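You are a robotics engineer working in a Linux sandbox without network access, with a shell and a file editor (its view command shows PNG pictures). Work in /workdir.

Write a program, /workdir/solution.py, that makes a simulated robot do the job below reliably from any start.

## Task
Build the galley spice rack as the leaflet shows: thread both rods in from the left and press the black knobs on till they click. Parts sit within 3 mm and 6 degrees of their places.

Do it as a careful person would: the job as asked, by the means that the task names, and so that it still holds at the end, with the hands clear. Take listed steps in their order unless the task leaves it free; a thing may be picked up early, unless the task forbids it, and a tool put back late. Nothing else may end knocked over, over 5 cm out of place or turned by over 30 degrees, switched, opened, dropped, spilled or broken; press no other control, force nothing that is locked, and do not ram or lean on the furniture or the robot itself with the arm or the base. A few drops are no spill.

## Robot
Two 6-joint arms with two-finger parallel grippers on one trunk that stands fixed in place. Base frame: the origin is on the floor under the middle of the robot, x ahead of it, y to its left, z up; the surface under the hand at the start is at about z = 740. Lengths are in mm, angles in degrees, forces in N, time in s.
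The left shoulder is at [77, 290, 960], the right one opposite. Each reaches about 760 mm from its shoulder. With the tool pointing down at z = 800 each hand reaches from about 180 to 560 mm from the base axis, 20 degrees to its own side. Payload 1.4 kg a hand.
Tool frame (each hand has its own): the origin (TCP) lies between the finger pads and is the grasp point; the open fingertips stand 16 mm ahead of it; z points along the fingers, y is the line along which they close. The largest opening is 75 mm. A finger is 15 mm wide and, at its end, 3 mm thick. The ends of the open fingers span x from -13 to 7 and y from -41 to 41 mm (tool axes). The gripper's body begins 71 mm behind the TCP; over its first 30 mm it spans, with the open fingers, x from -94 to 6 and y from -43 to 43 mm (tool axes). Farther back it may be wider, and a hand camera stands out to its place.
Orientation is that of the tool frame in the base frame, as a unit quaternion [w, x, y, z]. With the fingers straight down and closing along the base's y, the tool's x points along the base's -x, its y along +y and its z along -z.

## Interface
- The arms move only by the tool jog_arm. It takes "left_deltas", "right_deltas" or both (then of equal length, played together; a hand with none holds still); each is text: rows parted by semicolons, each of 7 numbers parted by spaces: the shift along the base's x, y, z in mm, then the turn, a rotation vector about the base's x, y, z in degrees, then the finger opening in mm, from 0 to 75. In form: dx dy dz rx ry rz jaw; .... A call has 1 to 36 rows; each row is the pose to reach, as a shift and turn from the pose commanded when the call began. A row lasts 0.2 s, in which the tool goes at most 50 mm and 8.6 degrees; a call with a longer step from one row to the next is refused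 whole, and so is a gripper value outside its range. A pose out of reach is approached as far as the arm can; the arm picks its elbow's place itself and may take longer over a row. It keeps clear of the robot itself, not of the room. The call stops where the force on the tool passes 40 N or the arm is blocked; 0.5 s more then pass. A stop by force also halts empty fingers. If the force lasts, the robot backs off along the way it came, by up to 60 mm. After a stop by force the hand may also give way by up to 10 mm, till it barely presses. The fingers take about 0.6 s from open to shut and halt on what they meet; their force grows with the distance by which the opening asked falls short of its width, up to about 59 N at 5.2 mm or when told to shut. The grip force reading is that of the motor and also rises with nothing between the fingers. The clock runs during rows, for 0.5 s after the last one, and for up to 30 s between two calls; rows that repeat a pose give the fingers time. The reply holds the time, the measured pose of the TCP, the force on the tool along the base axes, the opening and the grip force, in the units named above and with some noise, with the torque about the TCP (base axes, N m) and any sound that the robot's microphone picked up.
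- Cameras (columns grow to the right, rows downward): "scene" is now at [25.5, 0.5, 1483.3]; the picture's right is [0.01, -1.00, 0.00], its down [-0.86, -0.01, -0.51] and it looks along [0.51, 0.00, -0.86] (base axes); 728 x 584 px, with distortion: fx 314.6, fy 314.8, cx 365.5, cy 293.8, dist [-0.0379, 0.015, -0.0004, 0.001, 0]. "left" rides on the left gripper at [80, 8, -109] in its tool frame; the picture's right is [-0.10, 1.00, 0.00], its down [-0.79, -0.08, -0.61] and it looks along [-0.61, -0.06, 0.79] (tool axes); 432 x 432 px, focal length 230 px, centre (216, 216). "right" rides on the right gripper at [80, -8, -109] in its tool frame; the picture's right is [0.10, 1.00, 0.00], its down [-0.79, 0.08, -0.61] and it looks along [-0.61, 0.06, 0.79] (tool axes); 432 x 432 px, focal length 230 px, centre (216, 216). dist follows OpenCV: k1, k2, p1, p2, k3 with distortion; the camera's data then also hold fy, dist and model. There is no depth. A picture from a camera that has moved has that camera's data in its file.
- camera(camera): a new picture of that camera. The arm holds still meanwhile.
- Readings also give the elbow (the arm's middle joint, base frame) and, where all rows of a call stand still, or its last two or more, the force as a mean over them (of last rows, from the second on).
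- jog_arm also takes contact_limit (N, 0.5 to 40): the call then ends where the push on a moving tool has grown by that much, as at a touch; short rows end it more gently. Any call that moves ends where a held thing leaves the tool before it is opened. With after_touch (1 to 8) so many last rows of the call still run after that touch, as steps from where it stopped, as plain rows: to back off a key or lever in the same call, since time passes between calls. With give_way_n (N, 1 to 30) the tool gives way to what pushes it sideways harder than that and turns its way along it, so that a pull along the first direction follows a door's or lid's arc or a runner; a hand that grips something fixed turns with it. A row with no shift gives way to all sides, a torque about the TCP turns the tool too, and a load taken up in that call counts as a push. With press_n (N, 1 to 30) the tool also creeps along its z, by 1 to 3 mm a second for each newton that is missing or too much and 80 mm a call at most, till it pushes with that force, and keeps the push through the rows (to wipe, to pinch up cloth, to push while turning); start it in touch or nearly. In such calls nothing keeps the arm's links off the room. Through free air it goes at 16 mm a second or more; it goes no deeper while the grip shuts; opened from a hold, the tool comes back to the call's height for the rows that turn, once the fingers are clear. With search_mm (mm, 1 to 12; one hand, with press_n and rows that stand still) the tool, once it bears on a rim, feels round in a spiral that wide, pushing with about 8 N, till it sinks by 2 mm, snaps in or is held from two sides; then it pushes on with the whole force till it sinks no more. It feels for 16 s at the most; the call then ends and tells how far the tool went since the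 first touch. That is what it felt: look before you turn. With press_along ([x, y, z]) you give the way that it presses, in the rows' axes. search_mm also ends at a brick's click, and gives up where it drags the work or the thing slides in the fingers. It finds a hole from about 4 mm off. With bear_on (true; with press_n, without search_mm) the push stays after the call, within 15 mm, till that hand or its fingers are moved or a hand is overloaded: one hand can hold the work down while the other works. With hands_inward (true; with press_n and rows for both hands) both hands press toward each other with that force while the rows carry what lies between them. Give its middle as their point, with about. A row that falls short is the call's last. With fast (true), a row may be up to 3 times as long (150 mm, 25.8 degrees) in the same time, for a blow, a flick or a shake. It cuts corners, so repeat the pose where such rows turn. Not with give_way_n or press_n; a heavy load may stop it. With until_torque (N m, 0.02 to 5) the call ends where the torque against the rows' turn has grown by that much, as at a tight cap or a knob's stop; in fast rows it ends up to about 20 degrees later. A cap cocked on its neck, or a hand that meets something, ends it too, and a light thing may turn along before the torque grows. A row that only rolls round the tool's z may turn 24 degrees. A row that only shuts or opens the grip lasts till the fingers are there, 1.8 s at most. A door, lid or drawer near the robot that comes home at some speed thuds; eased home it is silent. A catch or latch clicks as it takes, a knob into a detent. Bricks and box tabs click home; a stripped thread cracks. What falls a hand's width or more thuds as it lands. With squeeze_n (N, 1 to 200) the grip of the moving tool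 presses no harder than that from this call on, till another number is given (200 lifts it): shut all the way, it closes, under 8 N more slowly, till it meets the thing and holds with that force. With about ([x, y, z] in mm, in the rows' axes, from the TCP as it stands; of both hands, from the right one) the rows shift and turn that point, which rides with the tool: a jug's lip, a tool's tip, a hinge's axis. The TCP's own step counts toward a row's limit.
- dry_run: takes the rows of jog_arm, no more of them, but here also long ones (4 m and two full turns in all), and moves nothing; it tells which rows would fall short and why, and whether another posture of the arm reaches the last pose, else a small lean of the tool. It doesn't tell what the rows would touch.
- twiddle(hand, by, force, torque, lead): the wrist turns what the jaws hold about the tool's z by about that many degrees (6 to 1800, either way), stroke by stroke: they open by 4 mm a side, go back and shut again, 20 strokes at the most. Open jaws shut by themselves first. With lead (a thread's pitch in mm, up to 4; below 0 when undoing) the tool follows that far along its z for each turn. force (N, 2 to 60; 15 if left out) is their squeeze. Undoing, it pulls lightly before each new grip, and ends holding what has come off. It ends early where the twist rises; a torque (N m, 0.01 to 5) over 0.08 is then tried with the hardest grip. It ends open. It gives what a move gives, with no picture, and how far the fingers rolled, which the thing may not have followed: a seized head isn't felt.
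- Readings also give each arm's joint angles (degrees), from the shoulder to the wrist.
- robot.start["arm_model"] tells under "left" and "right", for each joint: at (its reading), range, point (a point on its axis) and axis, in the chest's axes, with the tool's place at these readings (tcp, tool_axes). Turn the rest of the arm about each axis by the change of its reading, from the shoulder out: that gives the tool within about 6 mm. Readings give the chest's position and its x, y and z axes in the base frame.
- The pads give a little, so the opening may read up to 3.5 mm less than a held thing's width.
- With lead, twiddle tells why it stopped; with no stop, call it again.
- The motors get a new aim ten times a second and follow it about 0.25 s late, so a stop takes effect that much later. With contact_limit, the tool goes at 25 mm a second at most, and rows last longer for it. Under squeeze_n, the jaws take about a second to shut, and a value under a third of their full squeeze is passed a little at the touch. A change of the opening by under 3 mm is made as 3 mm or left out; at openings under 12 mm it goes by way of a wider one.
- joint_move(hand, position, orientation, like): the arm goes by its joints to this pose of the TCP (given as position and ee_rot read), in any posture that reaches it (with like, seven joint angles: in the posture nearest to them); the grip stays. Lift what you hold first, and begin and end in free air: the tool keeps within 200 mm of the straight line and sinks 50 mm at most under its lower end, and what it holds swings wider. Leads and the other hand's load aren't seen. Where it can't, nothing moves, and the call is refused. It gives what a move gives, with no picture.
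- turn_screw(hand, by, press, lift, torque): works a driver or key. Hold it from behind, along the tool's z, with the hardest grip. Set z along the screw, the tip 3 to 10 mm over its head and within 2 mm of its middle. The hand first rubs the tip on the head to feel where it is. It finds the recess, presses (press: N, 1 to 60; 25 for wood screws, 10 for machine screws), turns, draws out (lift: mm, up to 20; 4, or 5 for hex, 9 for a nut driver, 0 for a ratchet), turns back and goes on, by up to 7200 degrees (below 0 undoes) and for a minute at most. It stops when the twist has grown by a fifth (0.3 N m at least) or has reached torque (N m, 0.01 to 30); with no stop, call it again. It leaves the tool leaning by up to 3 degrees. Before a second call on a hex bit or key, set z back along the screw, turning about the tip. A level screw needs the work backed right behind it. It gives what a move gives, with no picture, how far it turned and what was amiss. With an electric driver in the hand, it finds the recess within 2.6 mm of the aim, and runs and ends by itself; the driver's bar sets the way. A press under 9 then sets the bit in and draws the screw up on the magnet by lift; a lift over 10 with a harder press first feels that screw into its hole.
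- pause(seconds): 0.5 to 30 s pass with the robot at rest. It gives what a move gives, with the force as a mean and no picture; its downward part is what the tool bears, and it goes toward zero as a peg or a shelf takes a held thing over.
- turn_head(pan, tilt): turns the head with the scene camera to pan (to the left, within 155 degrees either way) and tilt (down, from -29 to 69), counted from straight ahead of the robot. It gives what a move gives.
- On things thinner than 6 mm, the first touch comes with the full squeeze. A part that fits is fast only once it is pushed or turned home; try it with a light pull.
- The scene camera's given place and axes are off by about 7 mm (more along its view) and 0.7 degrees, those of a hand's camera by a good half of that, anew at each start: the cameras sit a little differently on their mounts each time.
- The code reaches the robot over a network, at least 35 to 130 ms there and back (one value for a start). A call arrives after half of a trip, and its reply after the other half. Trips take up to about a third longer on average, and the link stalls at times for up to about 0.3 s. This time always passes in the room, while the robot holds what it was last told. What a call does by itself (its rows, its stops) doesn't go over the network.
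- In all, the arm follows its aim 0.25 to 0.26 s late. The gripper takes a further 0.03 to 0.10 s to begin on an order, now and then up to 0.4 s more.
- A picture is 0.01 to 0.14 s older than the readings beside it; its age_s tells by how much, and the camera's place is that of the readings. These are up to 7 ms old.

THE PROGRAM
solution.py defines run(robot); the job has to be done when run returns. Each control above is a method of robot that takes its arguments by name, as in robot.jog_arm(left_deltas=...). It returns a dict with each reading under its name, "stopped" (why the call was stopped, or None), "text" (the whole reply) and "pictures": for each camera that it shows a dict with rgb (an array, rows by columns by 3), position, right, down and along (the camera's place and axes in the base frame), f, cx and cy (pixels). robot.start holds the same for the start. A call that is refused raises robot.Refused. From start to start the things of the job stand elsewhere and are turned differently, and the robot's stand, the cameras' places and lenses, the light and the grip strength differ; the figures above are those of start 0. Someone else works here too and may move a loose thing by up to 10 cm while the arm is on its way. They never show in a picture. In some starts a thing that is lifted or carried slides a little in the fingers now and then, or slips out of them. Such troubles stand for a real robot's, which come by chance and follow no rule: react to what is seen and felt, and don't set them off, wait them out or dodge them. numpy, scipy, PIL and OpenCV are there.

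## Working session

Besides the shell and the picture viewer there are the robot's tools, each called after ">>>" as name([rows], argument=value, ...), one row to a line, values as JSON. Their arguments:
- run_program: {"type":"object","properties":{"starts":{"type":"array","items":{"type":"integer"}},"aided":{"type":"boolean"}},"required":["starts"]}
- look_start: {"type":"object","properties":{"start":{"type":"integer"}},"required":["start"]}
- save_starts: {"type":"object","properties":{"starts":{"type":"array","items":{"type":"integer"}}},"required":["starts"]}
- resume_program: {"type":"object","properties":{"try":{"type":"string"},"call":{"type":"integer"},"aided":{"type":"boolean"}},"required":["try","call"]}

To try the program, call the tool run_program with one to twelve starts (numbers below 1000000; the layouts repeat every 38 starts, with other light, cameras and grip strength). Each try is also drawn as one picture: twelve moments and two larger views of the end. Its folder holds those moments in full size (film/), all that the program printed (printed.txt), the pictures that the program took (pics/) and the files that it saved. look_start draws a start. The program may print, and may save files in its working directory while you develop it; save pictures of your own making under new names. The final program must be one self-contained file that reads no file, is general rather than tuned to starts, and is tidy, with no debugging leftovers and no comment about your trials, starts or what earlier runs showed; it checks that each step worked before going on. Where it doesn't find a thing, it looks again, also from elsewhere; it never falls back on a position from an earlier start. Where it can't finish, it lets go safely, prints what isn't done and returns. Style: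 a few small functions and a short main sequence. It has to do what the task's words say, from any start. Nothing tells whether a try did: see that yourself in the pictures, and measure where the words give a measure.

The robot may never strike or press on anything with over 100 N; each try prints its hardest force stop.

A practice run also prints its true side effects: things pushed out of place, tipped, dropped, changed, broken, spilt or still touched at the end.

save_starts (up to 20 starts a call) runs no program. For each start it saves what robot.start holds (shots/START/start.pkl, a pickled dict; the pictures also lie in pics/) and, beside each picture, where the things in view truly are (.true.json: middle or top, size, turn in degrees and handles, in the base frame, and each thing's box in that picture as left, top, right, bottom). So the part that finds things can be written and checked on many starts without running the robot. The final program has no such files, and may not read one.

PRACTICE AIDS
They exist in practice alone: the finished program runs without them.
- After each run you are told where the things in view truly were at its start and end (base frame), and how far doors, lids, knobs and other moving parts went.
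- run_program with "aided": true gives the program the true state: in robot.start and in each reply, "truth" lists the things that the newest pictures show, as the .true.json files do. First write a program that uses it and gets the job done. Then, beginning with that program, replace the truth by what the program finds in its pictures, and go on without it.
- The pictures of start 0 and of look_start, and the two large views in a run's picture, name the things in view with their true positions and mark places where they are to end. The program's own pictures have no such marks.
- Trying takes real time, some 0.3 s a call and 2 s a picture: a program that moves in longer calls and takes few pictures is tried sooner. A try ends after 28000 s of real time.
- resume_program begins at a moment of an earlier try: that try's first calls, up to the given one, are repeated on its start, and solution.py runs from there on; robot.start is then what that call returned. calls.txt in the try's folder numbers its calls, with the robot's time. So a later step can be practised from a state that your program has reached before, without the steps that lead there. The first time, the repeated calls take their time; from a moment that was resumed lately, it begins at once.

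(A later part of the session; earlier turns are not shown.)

```bash
cd /workdir && cat src/l_fit.py && cat src/k_take.py
```

```text
# ---------------------------------------------------------------- fitting the parts

def feel_in(fit, side, end):
    """Dips a corner of the tenon into the slot, slides it to the slot's corner and rights the upright there."""
    way, tilt = np.array([side, end, 1]), np.array([-end, side, 1])
    fit.poise(way * [-2.8, -2.5, 19], tilt * [5, 7, 0], (1, 1.5, 1))
    offset = fit.push((way * [-2.8, -2.5, 14.5], tilt * [5, 7, 0], way * [0, 0, -1]),
                      (way * [0.7, 0.5, 13], tilt * [5, 7, 0], way * [0.8, 0.5, -1]))
    for k in range(7):
        if k and offset[2] < 11.5:
            return fit.push((offset * [1, 1, 0], LEVEL, [0, 0, -3]))[2] < 3
        if offset[2] > 14.5 and (offset * way)[:2].max() > 3:
            break
        goal, force = way * [0.7, 1.5, offset[2] - 2.5], way * [0.7 + 0.1 * k, 0.9 + 0.25 * k, -1 - 0.3 * k]
        offset = fit.push(*[(goal, tilt * [4, 3, twist * min(k, 2.5)], force) for twist in (0.8, -0.8, 0)])
    return False


def fit_upright(shop, hand, home):
    """Feeling for the slot drags the base a little, so it is done toward where the base should be."""
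    wanted = carry(inv(shop.base.pose) @ shop.site, home[:3, 3]) - home[:3, 3] + RANDOM.normal(0, 8, 3)
    for side, end in sorted(itertools.product((-1, 1), repeat=2), key=lambda way: -wanted[:2] @ way):
        fit = Fitting(hand, shop.base, home, [4.3 * side, -6 + 19.5 * end, -16])
        hover = fit.tool([0, 0, 26], [-5 * end, 7 * side, 0])
        if hand.clearance(hover, ROBOT, margin=9) > 0:
            break
    hand.travel(hover)
    fit.watch(shop.base, [1, 1, 0.3, 0, 0, 0.3], 0.6)
    fit.make_room(NONE)
    with fit.or_back([0, 0, 34]):
        require(feel_in(fit, side, end), "the upright doesn't go into its slot")
    settle(shop, hand, home, [0.2, 0.4, 0.2, 0.5, 0.8, 0.4])


def lower(fit, start, goal, spots, within):
    """Lowers a part from one height to another. Where it catches, it is lifted and tried at the next spot."""
    for spot in spots:
        fit.poise([*spot, start], within=within)
        if fit.push(([*spot, goal], LEVEL, NONE), step=2)[2] < goal + 4:
            return True
        fit.push(([*fit.offset[:2], start + 2], LEVEL, NONE), step=2.5)
    return False


def fit_board(shop, hand, home):
    """Lowers the board's notches over the uprights, then its upper half into their slots."""
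    fit = Fitting(hand, shop.base, home, [0, 0, 30])
    hand.travel(fit.tool([0, 0, 100]))
    fit.watch(shop.base, [0.5, 1, 0.2, 0, 1, 3], 0.8)
    fit.make_room(NONE)
    with fit.or_back([0, 0, 104]):
        require(lower(fit, 89, 73, [(0, 0), (0, 0), (1.5, 0), (-1.5, 0)], (0.8, 1.2, 1.5)), "the back board catches on the uprights")
        fit.push(([fit.offset[0] / 2, 0, 50], LEVEL, NONE), step=3)
        require(lower(fit, 47, 32, [(0, 0), (0, 1.2), (0, -1.2), (0, 0)], (1.2, 0.5, 1.5)), "the back board misses its slots")
        if fit.push((fit.offset * [1, 1, 0], LEVEL, NONE), step=2.5)[2] > 1.5:
            fit.push(*[(fit.offset * [1, 1, 0], [twist, twist, 0], [0, 0, -4]) for twist in (1, -1, 0)])
        require(fit.offset[2] < 2.5, "the back board doesn't go home")
    settle(shop, hand, home, [0.4, 0.4, 0.2, 0.5, 0.2, 0.2])


def softness(hand, T, rack):
    """By how many mm a newton the tool gives at a pose: along the rack and, counting less, across it.
    A pose from which a hard press would have to be commanded beyond a joint's limit counts as very soft."""
    with hand.imagined(T):
        levers = hand.joint_levers(T[:3, 3]) @ rack.pose[:3, :2]
        gives = levers * 0.18 / np.pi / STIFFNESS[:, None]
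        beyond = (np.abs(hand.q + 35 * hand.side * gives[:, 0]) - HIGHEST + 3).max()
    return (levers * gives).sum(0) @ [1, 0.4] + max(beyond, 0)


def pressing_pose(hand, rack, point, start):
    """The stiffest clear pose, in the rack's frame, for pressing along it on a point with the shut fingertips."""
    things = hand.obstacles()
    poses = [hand_down(point, yaw + 90 - 90 * hand.side, pitch) @ turn(0, 0, spin)
             for yaw in range(-30, 31, 10) for pitch in range(45, 86, 5) for spin in range(-180, 180, 15)]
    poses = [G @ shift(-np.clip(G[0, :3] * 60 * hand.side, [-6.8, -2.8, 16], [6.8, 2.8, 16])) for G in poses]
    near, far = (rack.pose @ shift(x, 0, 0) for x in (0, start - 20 * hand.side))
    poses = [G for G in poses if min(hand.leeway(near @ G), hand.leeway(far @ G)) > 5]
    walls = [thing for thing in things if thing[0] not in (ROD, KNOB)]
    for G in sorted(poses, key=lambda G: softness(hand, near @ G, rack)):
        if hand.clearance(far @ G, things, 0) > 12 and hand.clearance(near @ G @ shift(0, 0, -12), walls, 0) > 6:
            return G
    raise NoWay(f"the {hand.name} hand can't press on the rack")


def presser(hand, rack, point, start):
    """Brings the shut fingertips to just before a thing that is to be pressed from an offset to a point."""
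    G = pressing_pose(hand, rack, point, start)
    fit = Fitting(hand, rack, G, carry(inv(G), point))
    LOG.append(('say', 'presser', softness(hand, rack.pose @ fit.home, rack), show(fit.home)))
    hand.travel(fit.tool([start - 20 * hand.side, 0, 14]), 0)
    hand.look()
    hand.glide(fit.tool([start - 15 * hand.side, 0, 0]), 3)
    fit.poise([start - 6 * hand.side, 0, 0], within=(3, 2, 2))
    return fit


def press(fits, force):
    """Two hands press toward each other along the rack; the one that holds the knob also keeps the rack down.
    True if something snaps in."""
    paths = {}
    for fit in fits:
        across = [0, 0, -0.1 * force] if fit.hand.load else fit.offset * [0, -0.2, -0.2]
        push = fit.place[:3, :3] @ (force * fit.hand.side * EX + across)
        paths[fit.hand] = fit.hand.pushing([(fit.tool(fit.offset * [1, 0, 0]), push)], fit.tip, 1.5)
    rows = max(map(len, paths.values()))
    drive({hand: path + path[-1:] * (rows - len(path)) for hand, path in paths.items()})
    LOG.append(('say', 'press', force, *[f.offset.round(1) for f in fits]))
    return "snap" in fits[0].hand.reply["text"]


def advance(fit, offset):
    """Pushes a rod on. The rack slides along if the rod catches, so a look tells whether it got there."""
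    fit.push((offset, LEVEL, NONE), step=2.5)
    fit.rack.loosen([3, 1.5, 0, 0, 0, 1])
    fit.hand.other.look()
    LOG.append(('say', 'advance', np.array(offset), fit.offset))
    return fit.offset[0] > offset[0] - 5.5


def thread(fit, x):
    """Takes the pin into a hole at whose rim the shaft would catch at offset x, and tries spot after spot for the shaft."""
    for _ in range(3):
        fit.poise([x - 17, 0, 0.7], within=(2, 0.8, 0.8))
        if advance(fit, [x - 2, 0, 0.7]):
            break
        fit.push(([x - 20, *fit.offset[1:]], LEVEL, NONE), step=2.5)
    else:
        return False
    for y, z in [(0, 0), (0, 0), *ring(1.2, n=5), *ring(2.2, n=7)]:
        fit.poise([x - 3, y, z + 0.7], within=(1.5, 0.5, 0.5))
        if advance(fit, [x + 10, y, z + 0.7]):
            return True
    return False


def fit_rod(shop, hand, home):
    """Threads a rod through two uprights, which is as far as the fingers on its shaft allow."""
    base, rod, fit = shop.base, hand.load, Fitting(hand, shop.base, home, [113.5, 0, 0])
    hand.travel(fit.tool([-240, 0, 0]))
    fit.watch(base, [0.1, 1, 1, 0, 1, 1], 1.8)
    view(hand.other, carry(base.pose, [50, 0, 40]), (220, 320), lambda T: -T[1, 3])
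    fit.make_room([-78, 0, 0])
    with fit.or_back([-245, 0, 0]):
        require(thread(fit, -210.5) and advance(fit, [-128, 0, 0.7]) and thread(fit, -110.5), "the rod misses a hole")
        advance(fit, [-79, 0, 0.4])
    rod.put(shift(fit.offset[0], 0, 0) @ home, [3, 0.5, 0.5, 0, 0.3, 0.3], base)
    shop.fitted.append(rod)
    let_go(hand, 30)


def push_home(shop, rod, home):
    """Pushes a threaded rod's head up to the first upright."""
    hand = shop.left
    place_base(shop)
    fit = presser(hand, shop.base, carry(home, [-113.5, 0, 0]), rod.local[0, 3] - home[0, 3])
    for _ in range(4):
        fit.push(([1, 0, 0], LEVEL, NONE), step=2.5)
        rod.put(shift(fit.offset[0], 0, 0) @ home, [3, 0.5, 0.5, 0, 0.3, 0.3], shop.base)
        shop.base.loosen([5, 2, 0, 0, 0, 1.5])
        hand.look()
        LOG.append(('say', 'rod at', fit.offset, rod.local[:3, 3]))
        if fit.offset[0] > -2.5:
            rod.put(home, [1, 0.4, 0.4, 0, 0.2, 0.2], shop.base)
            fit.push(([-25, 0, 0], LEVEL, NONE), step=4)
            return
    fit.push((fit.offset - [25, 0, 0], LEVEL, NONE), step=4)
    raise Trouble("the rod doesn't go home")


def press_on(back, fit):
    """Presses harder and harder until the knob snaps on, unless it is not on its pin or a finger slips.
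    Tells whether it snapped and how far it stayed from its seat."""
    for force in (5, 9, 13, 17, 20, 23, 26, 29, 32, 35, 38):
        snapped = press([back, fit], force)
        apart, aside = fit.offset[0] - back.offset[0], np.abs([*back.offset[1:], *fit.offset[1:]]).max()
        if snapped or (force > 10 and apart > 5) or apart < -9 or aside > 9:
            break
    return press([back, fit], 0) or snapped, apart


def rethink(hand, balks):
    """After two failed presses a knob is taken anew. If it never got onto its pin, it is the wrong way round."""
    if len(balks) > 1:
        hand.hold_grip = hand.hold_grip._replace(fits=False)
        if all(7 < apart < 12 for apart in balks):
            hand.load.put(hand.load.local @ turn(0, 0, 180), np.ones(6), hand)
        balks.clear()


def fit_knob(shop, hand, home):
    """Holds the knob still before the rod's pin. The other hand slides the rack up to it and backs the rod's head."""
    base, fit = shop.base, Fitting(hand, shop.base, home, [10, 0, 0])
    hand.travel(fit.tool([30, 0, 0]))
    fit.watch(base, [0.2, 1, 1, 0, 0.1, 0.1], 1.3)
    back = presser(hand.other, base, [-109.5, *home[1:3, 3]], 0)
    back.push((NONE, LEVEL, [0.5, 0, 0]))
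    fit.line_up([13.5, 0.3, 0], (1.3, 0.5, 0.5))
    slid = back.push(([6, 0, 0], LEVEL, [2.3, 0, 0]))[0]
    base.local = base.local @ shift(slid, 0, 0)
    base.loosen([2, 1, 0, 0, 0, 0.7])
    for eye in shop.hands:
        eye.look()
    snapped, apart = press_on(back, fit)
    back.push((back.offset - [25, 0, 0], LEVEL, NONE), step=4)
    if not snapped:
        fit.push((fit.offset + [22, 0, 0], LEVEL, NONE), step=3)
    base.loosen([10, 4, 0, 0, 0, 2])
    hand.look()
    if not snapped and fit.offset[0] > 3:
        shop.balks.append(apart)
        rethink(hand, shop.balks)
        raise Trouble("the knob doesn't snap on")
    hand.load.put(home, [1, 0.5, 0.5, 3, 1, 1], base)
    shop.fitted.append(hand.load)
    let_go(hand, 38)


def settle(shop, hand, home, play):
    """Lets go of a part and makes sure by sight that it sits at its home."""
    part = hand.load
    shop.base.local = shop.base.local @ shift((inv(shop.base.pose) @ part.pose @ inv(home))[:3, 3] * [1, 1, 0])
    shop.base.loosen([2, 2, 0, 0, 0, 1.5])
    part.put(home, [1, 1, 2, 2, 2, 1.5], shop.base)
    let_go(hand, hand.hold_grip.jaw)
    seen = hand.other.look().get(part) or hand.look().get(part)
    seen = seen or view(hand, part.middle, (220, 320), lambda T: 0).get(part)
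    miss = step_of(inv(home) @ part.local)
    LOG.append(('say', 'seated', miss))
    if not seen:
        raise Lost(part)
    require(np.abs(miss).max() < 3, f"the {part.name} doesn't sit at its place")
    shop.world.fuse(shop.base, part, home, np.diag(1 / np.square(play)))
    shop.fitted.append(part)


def fetch(shop, parts, home, fitters):
    """Gets one of these parts into a hand that can fit it. Gives that hand and the part's home on the rack."""
    parts = [part for part in parts if part not in shop.fitted]
    for _ in range(4):
        hand = next((hand for hand in shop.hands if hand.load), None)
        if hand is None:
            hand = take(shop, parts, shop.base.pose @ home, fitters)
        score, P = best_fit(hand, hand.load.shape, inv(hand.load.local), shop.base.pose @ home, hand.obstacles())
        if score > NO_WAY and hand in fitters and hand.hold_grip.fits:
            return hand, inv(shop.base.pose) @ P
        LOG.append(('say', 'regrip', score))
        regrip(hand, shop.base.pose @ home)
    raise Trouble("no grip was found")


# ---------------------------------------------------------------- taking parts up

def close_on(hand, part, grip):
    """Brings the open fingers round a part, from above if it lies on the bench, and shuts them."""
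    offered = part is hand.other.load

    def before(up, back=0):
        T = part.pose @ grip.taken
        return shift(up * (-T[:3, 2] if offered else unit(EZ - T[:3, 1] * T[2, 1])) - back * T[:3, 2]) @ T
    hand.travel(before(35, 45 * (hand.leeway(before(35, 45)) > 2)), grip.jaw)
    if not offered:
        part.lead.loosen(NUDGED / 4, level_axes(part.lead.pose, part.lead.shape.middle))
    for up in (36, 18):
        seen = hand.look()
        if not (offered or seen.get(part) or part.shape is ROD and seen.get(part.lead)):
            raise Lost(part)
        hand.poise(before(up), within=(up / 12,) * 3)
    hand.poise(before(0), within=(1, 1, 1))
    arrived = np.linalg.norm((inv(hand.pose) @ before(0))[:3, 3] / [4, 7, 4]) < 1
    if not (arrived and grip.width - 3.5 < hand.grip(0) < grip.width + 1.5):
        let_go(hand, grip.jaw)
        raise Lost(part)
    hand.hold(part, grip)


def take(shop, parts, home=None, fitters=()):
    """Lifts the handiest of these parts, if possible in a grip in which it can be brought home. Gives the hand.
    If no grip is clear, a finger may brush a neighbour. If even that won't do, a loose part is to be looked for anew."""
    for slack in (0, 4):
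        (score, hand, grip), part = max(((best_way(shop, part, home, fitters, slack), part) for part in parts), key=lambda c: c[0][0])
        LOG.append(('say', 'take', part.name, hand.name, score, int(grip.fits), show(grip.pose)))
        if score > NO_WAY / 2:
            break
    else:
        part.found = False
        raise NoWay(f"no hand can take the {part.name}")
    holder = part.lead
    park(hand.other)
    close_on(hand, part, grip)
    if holder is not part:
        holder.loosen(NUDGED)
    hand.creep(max((shift(0, 0, up) @ hand.pose for up in (48, 40, 32)), key=lambda T: min(hand.leeway(T), 3)), 3)
    hand.look()
    return hand


def let_go(hand, jaw):
    """Opens the fingers and draws them back, as far as the arm can."""
    hand.load = None
    hand.grip(jaw)
    ways = [shift(up * EZ - back * hand.pose[:3, 2]) @ hand.pose for up, back in ((15, 40), (0, 40), (35, 10), (0, 20))]
    away = max(ways, key=lambda T: min(hand.leeway(T), 3))
    for _ in range(2):
        if np.linalg.norm(gap(hand.pose, away)[:3]) > 6:
            hand.creep(away, 4)


def laying(part):
    """How a held part is turned to lie on the bench, and by what angle it is tipped so that the tool stays well above it."""
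    lie = min(FLAT.get(part.shape, TWINS[part.shape]), key=lambda lie: (lie @ inv(part.local))[2, 2])
    fingers = (lie @ inv(part.local))[:3, 2]
    slant = np.degrees(np.arccos(np.clip(-fingers[2], -1, 1)))
    tipped = slant - 40 if slant > 48 else 0
    return turn(tipped * unit(np.cross(EZ, fingers))) @ lie, tipped


def set_down(hand, taken=()):
    """Lays the held part on a free spot of the bench, if possible where the right hand has it handy."""
    part, things = hand.load, hand.obstacles()
    G, (lie, tipped) = inv(part.local), laying(part)
    others = [thing for thing in [*things, *taken] if thing is not BENCH]

    def merit(P):
        room = separation([(part.shape, P)], others, 90)
        handy = room / 2 - abs(P[1, 3] + 200) / 4 - abs(heading(P) - 80) / 10
        return NO_WAY * 2 if room < 15 else handy + ease(hand, [P @ G, shift(0, 0, 40) @ P @ G], hand.hold_grip.jaw, things, 8)
    P = max((shift(x, y, 0) @ T for x in range(330, 451, 40) for y in range(-340, 261, 40)
             for T, _ in lying(part.shape, (-90, 0, 60, 80, 100, 180), [lie])), key=merit)
    hand.travel(shift(0, 0, 40) @ P @ G)
    hand.poise(shift(0, 0, 6) @ P @ G, within=(3, 3, 1.5))
    hand.creep(shift(0, 0, -1) @ P @ G)
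    part.put(P, [3, 3, 0.1, 0.05, 0.05, 3], axes=level_axes(P, part.shape.middle))
    part.found = not tipped
    let_go(hand, hand.hold_grip.jaw)
    if tipped:
        raise Lost(part)


def regrip(giver, home):
    """Passes the held part to the other hand. A knob is put down to be taken anew, as is a fallen part that can't be passed."""
    part = giver.load
    T, grip = (None, None) if part.shape is KNOB else meeting(giver, home)
    if not grip:
        if part.shape is ROD or laying(part)[1] > 30:
            raise NoWay(f"the {part.name} can't be handed over")
        return set_down(giver)
    park(giver.other)
    giver.travel(T)
    part.loosen(SLIPPED, inv(part.local))
    close_on(giver.other, part, grip)
    let_go(giver, max(grip.jaw, giver.hold_grip.jaw))
    park(giver)


# ---------------------------------------------------------------- bringing a held part to its place

LEVEL = NONE = np.zeros(3)


class Fitting:
    """A held part, or else the gripper itself, and its home on the rack.
    Offsets, tilts and forces are those of one of its points, in the rack's axes."""

    def __init__(self, hand, rack, home, point):
        self.hand, self.part = hand, hand.load or hand.gripper
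        self.rack, self.home, self.point = rack, home, np.array(point, float)

    @property
    def place(self):
        return self.rack.pose @ shift(carry(self.home, self.point))

    @property
    def tip(self):
        return carry(self.part.local, self.point)

    @property
    def offset(self):
        return carry(inv(self.place) @ self.part.pose, self.point)

    def tool(self, offset, tilt=(0, 0, 0)):
        return self.place @ shift(offset) @ turn(tilt) @ inv(self.place) @ self.rack.pose @ self.home @ inv(self.part.local)

    def poise(self, offset, tilt=(0, 0, 0), within=(1, 1, 1)):
        self.hand.poise(self.tool(offset, tilt), self.tip, within, self.place)

    def line_up(self, offset, within):
        """Poises at an offset until the hand's own camera agrees."""
        for _ in range(4):
            self.poise(offset, within=within)
            self.rack.loosen([0.5, 0.5, 0, 0, 0, 0.2])
            self.hand.look()
            if np.linalg.norm((self.offset - offset) / within) < 1.4:
                return

    def push(self, *stages, step=1.5):
        """Each stage is an offset, a tilt and a force. Tells the offset that was reached."""
        self.hand.push(*[(self.tool(offset, tilt), self.place[:3, :3] @ force) for offset, tilt, force in stages],
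                       point=self.tip, step=step)
        LOG.append(('say', 'at', self.offset.round(1), rotvec(inv(self.rack.pose @ self.home) @ self.part.pose).round(1)))
        return self.offset

    @contextlib.contextmanager
    def or_back(self, offset):
        """If anything goes wrong, draws straight back to an offset; the rack may have moved meanwhile."""
        try:
            yield
        except Trouble:
            if self.part.rides_on(self.hand):
                self.push((np.where(offset, offset, self.offset), LEVEL, NONE), step=3)
            self.rack.loosen([3, 3, 0, 0, 0, 1.5])
            raise

    def make_room(self, offset):
        """Parks the other hand if it would be in the way at this offset."""
        if self.hand.apart(self.hand.angles(self.tool(offset)), 56) < 55:
            park(self.hand.other)

    def doubt(self, spread, weights):
        """How unsure the offset is, weighted along the rack's axes."""
        J = np.linalg.solve(twists(shift(self.place[:3, 3]) @ turn(rotvec(self.rack.pose))), twists(self.part.pose))
        return np.sqrt(np.diag(J @ spread @ J.T) @ weights)

    def left_after(self, eye, T, target, spread):
        """The spread that would be left after a look from a pose."""
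        world, noise = eye.world, np.diag(FLOOR ** 2)
        with eye.imagined(T):
            for body in (self.part, target):
                seen = View(eye.picture, eye.camera.pose, body.pose, *world.scene([body]))
                A = np.linalg.solve(twists(self.part.pose), twists(body.pose))
                noise = noise + A @ np.linalg.inv(seen.across.T @ (seen.across * seen.weight[:, None]) + np.eye(6) * 1e-3) @ A.T
        return spread - spread @ np.linalg.solve(spread + noise, spread)

    def watch(self, target, weights, enough):
        """The other hand's camera measures where the part is against its target, from as many places as it takes."""
        eye, world = self.hand.other, self.hand.world
        self.part.loosen(SLIPPED, inv(self.part.local))
        self.hand.look()
        for _ in range(4):
            world.screens = self.hand.parts(self.hand.q)[1:4]
            spread = world.spread(target, self.part)
            LOG.append(('say', 'doubt', self.doubt(spread, weights)))
            if self.doubt(spread, weights) < enough:
                return
            try:
                seen = view(eye, carry(self.part.pose, self.point), (160, 290),
                            lambda T: -self.doubt(self.left_after(eye, T, target, spread), weights), 25, 0.6)
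            except NoWay:
                return
            if not seen.get(target) and seen.get(target) is not None:
                raise Lost(target)
            if not seen.get(self.part):
                self.part.loosen(SLIPPED * 2, inv(self.part.local))
        if not seen.get(self.part):
            raise Lost(self.part)
```

```bash
cd /workdir && cat src/m_job.py && cat final.sh mk.sh && wc -l src/*.py
```

```text
# ---------------------------------------------------------------- the job

def add(shop, parts, home, fitters, fit):
    for hand in shop.hands:
        if hand.load and hand.load not in parts:
            set_down(hand)
    place_base(shop)
    fit(shop, *fetch(shop, parts, home, fitters))


def add_upright(shop):
    """Into the first free slot from the right."""
    x = next(x for x in SLOTS[::-1] if all(abs(part.local[0, 3] - x) > 50 for part in shop.fitted))
    add(shop, shop.uprights, shift(x, 0.7, 18), shop.hands, fit_upright)


def add_board(shop):
    while len(shop.fitted) < 3:
        add_upright(shop)
    add(shop, [shop.board], shift(0, 28, 18), shop.hands, fit_board)


def hole(shop, slot, height):
    """The frame of an upright's hole, at the height where a rod rests in it, in the base's axes."""
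    upright = min(shop.uprights, key=lambda upright: abs(upright.local[0, 3] - slot))
    return shift(0, *carry(upright.local, [0, -28, height - 0.7])[1:])


def steps(shop):
    """What is to be done, in the leaflet's order: a name, whether it is done, and how to do it."""
    def has(count):
        return lambda: len(shop.fitted) >= count
    yield "find the parts", lambda: shop.surveyed, lambda: survey(shop)
    for k in range(3):
        yield "set an upright", has(1 + k), lambda: add_upright(shop)
    yield "slide in the back board", has(4), lambda: add_board(shop)
    for k, z in enumerate((28, 60)):
        yield "thread a rod", has(5 + k), lambda: add(shop, shop.rods, shift(4, 0, 0) @ hole(shop, -100, z), [shop.left], fit_rod)
        yield ("push the rod home", lambda: shop.fitted[4 + k].local[0, 3] > 2,
               lambda: push_home(shop, shop.fitted[4 + k], shift(4, 0, 0) @ hole(shop, -100, z)))
    for k, z in enumerate((28, 60)):
        yield "press a knob on", has(7 + k), lambda: add(shop, shop.knobs, hole(shop, 100, z) @ standing(116, 0, 180, 0), [shop.right], fit_knob)


def check_uprights(shop, eye):
    """Looks for any upright that the back board has drawn out of its slot."""
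    middle = carry(shop.base.pose, [0, 0, 50])
    seen = view(eye, middle, (260, 340), lambda T: -steepness(eye, middle)(T))
    park(eye)
    for upright in shop.fitted:
        if not seen.get(upright):
            find_again(shop, upright)


def take_stock(shop, troubles):
    """Looks for whatever is missing, anew if it is missed thrice. What has come off the rack is to be fitted again."""
    trouble = troubles[-1]
    if isinstance(trouble, Lost):
        trouble.body.found &= sum(getattr(earlier, "body", None) is trouble.body for earlier in troubles) % 3 > 0
        find_again(shop, trouble.body)
    for body in shop.world.bodies:
        if not body.located:
            find_again(shop, body)
    if shop.board.parent in shop.hands and not isinstance(trouble, NoWay):
        check_uprights(shop, shop.board.parent.other)
    shop.fitted = [part for part in shop.fitted if part.parent is shop.base]


def recover(shop, troubles):
    """Gets the hands clear after a mishap and takes stock. If an arm finds no way again and again, the rack is to go to another site."""
    for hand in shop.hands:
        if hand.force.any():
            hand.relax()
        hand.back_off()
    if shop.surveyed:
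        take_stock(shop, troubles)
    if isinstance(troubles[-1], NoWay):
        for hand in sorted(shop.hands, key=lambda hand: bool(hand.load)):
            with contextlib.suppress(NoWay):
                park(hand)
        if sum(isinstance(earlier, NoWay) for earlier in troubles) % 3 == 0:
            shop.bad_sites.append(shop.base.pose)
            shop.site = None


def persist(shop, done, step):
    """Tries a step until it is done. Gives the last trouble if it never is."""
    troubles = []
    while len(troubles) < 14:
        try:
            if troubles:
                recover(shop, troubles)
            if not done():
                step()
            return require(done(), "the step did not work out")
        except (Trouble, shop.robot.Refused) as error:
            troubles.append(error)
            HOOK(shop, error)
    return troubles[-1]


def withdraw(shop):
    """Puts down what the hands still hold and takes them clear."""
    for hand in shop.hands:
        persist(shop, lambda: not hand.load, lambda: set_down(hand))
    for hand in shop.hands:
        persist(shop, lambda: parked(hand), lambda: park(hand))


def build(shop):
    todo = steps(shop)
    for name, done, step in todo:
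        trouble = persist(shop, done, step)
        HOOK(shop, None)
        if trouble:
            print(f"Stopped: {trouble}. Not done:", ", ".join([name] + [later[0] for later in todo]))
            break
    withdraw(shop)


def run(robot):
    build(Workshop(robot))
#!/bin/bash
cd /workdir; cat src/[a-y]_*.py | grep -v -E '^\s*(LOG\b|HOOK\()' > solution.py; python3 dev/lint.py solution.py
#!/bin/bash
cd /workdir; cat src/[a-y]_*.py dev/dv.py dev/full.py $1 > solution.py
   165 src/a_core.py
   161 src/b_shapes.py
   174 src/c_look.py
   155 src/d_belief.py
    79 src/e_match.py
   161 src/f_world.py
   380 src/g_hand.py
   195 src/h_survey.py
   134 src/i_base.py
   139 src/j_plan.py
   206 src/k_take.py
   251 src/l_fit.py
   124 src/m_job.py
  2324 total
```

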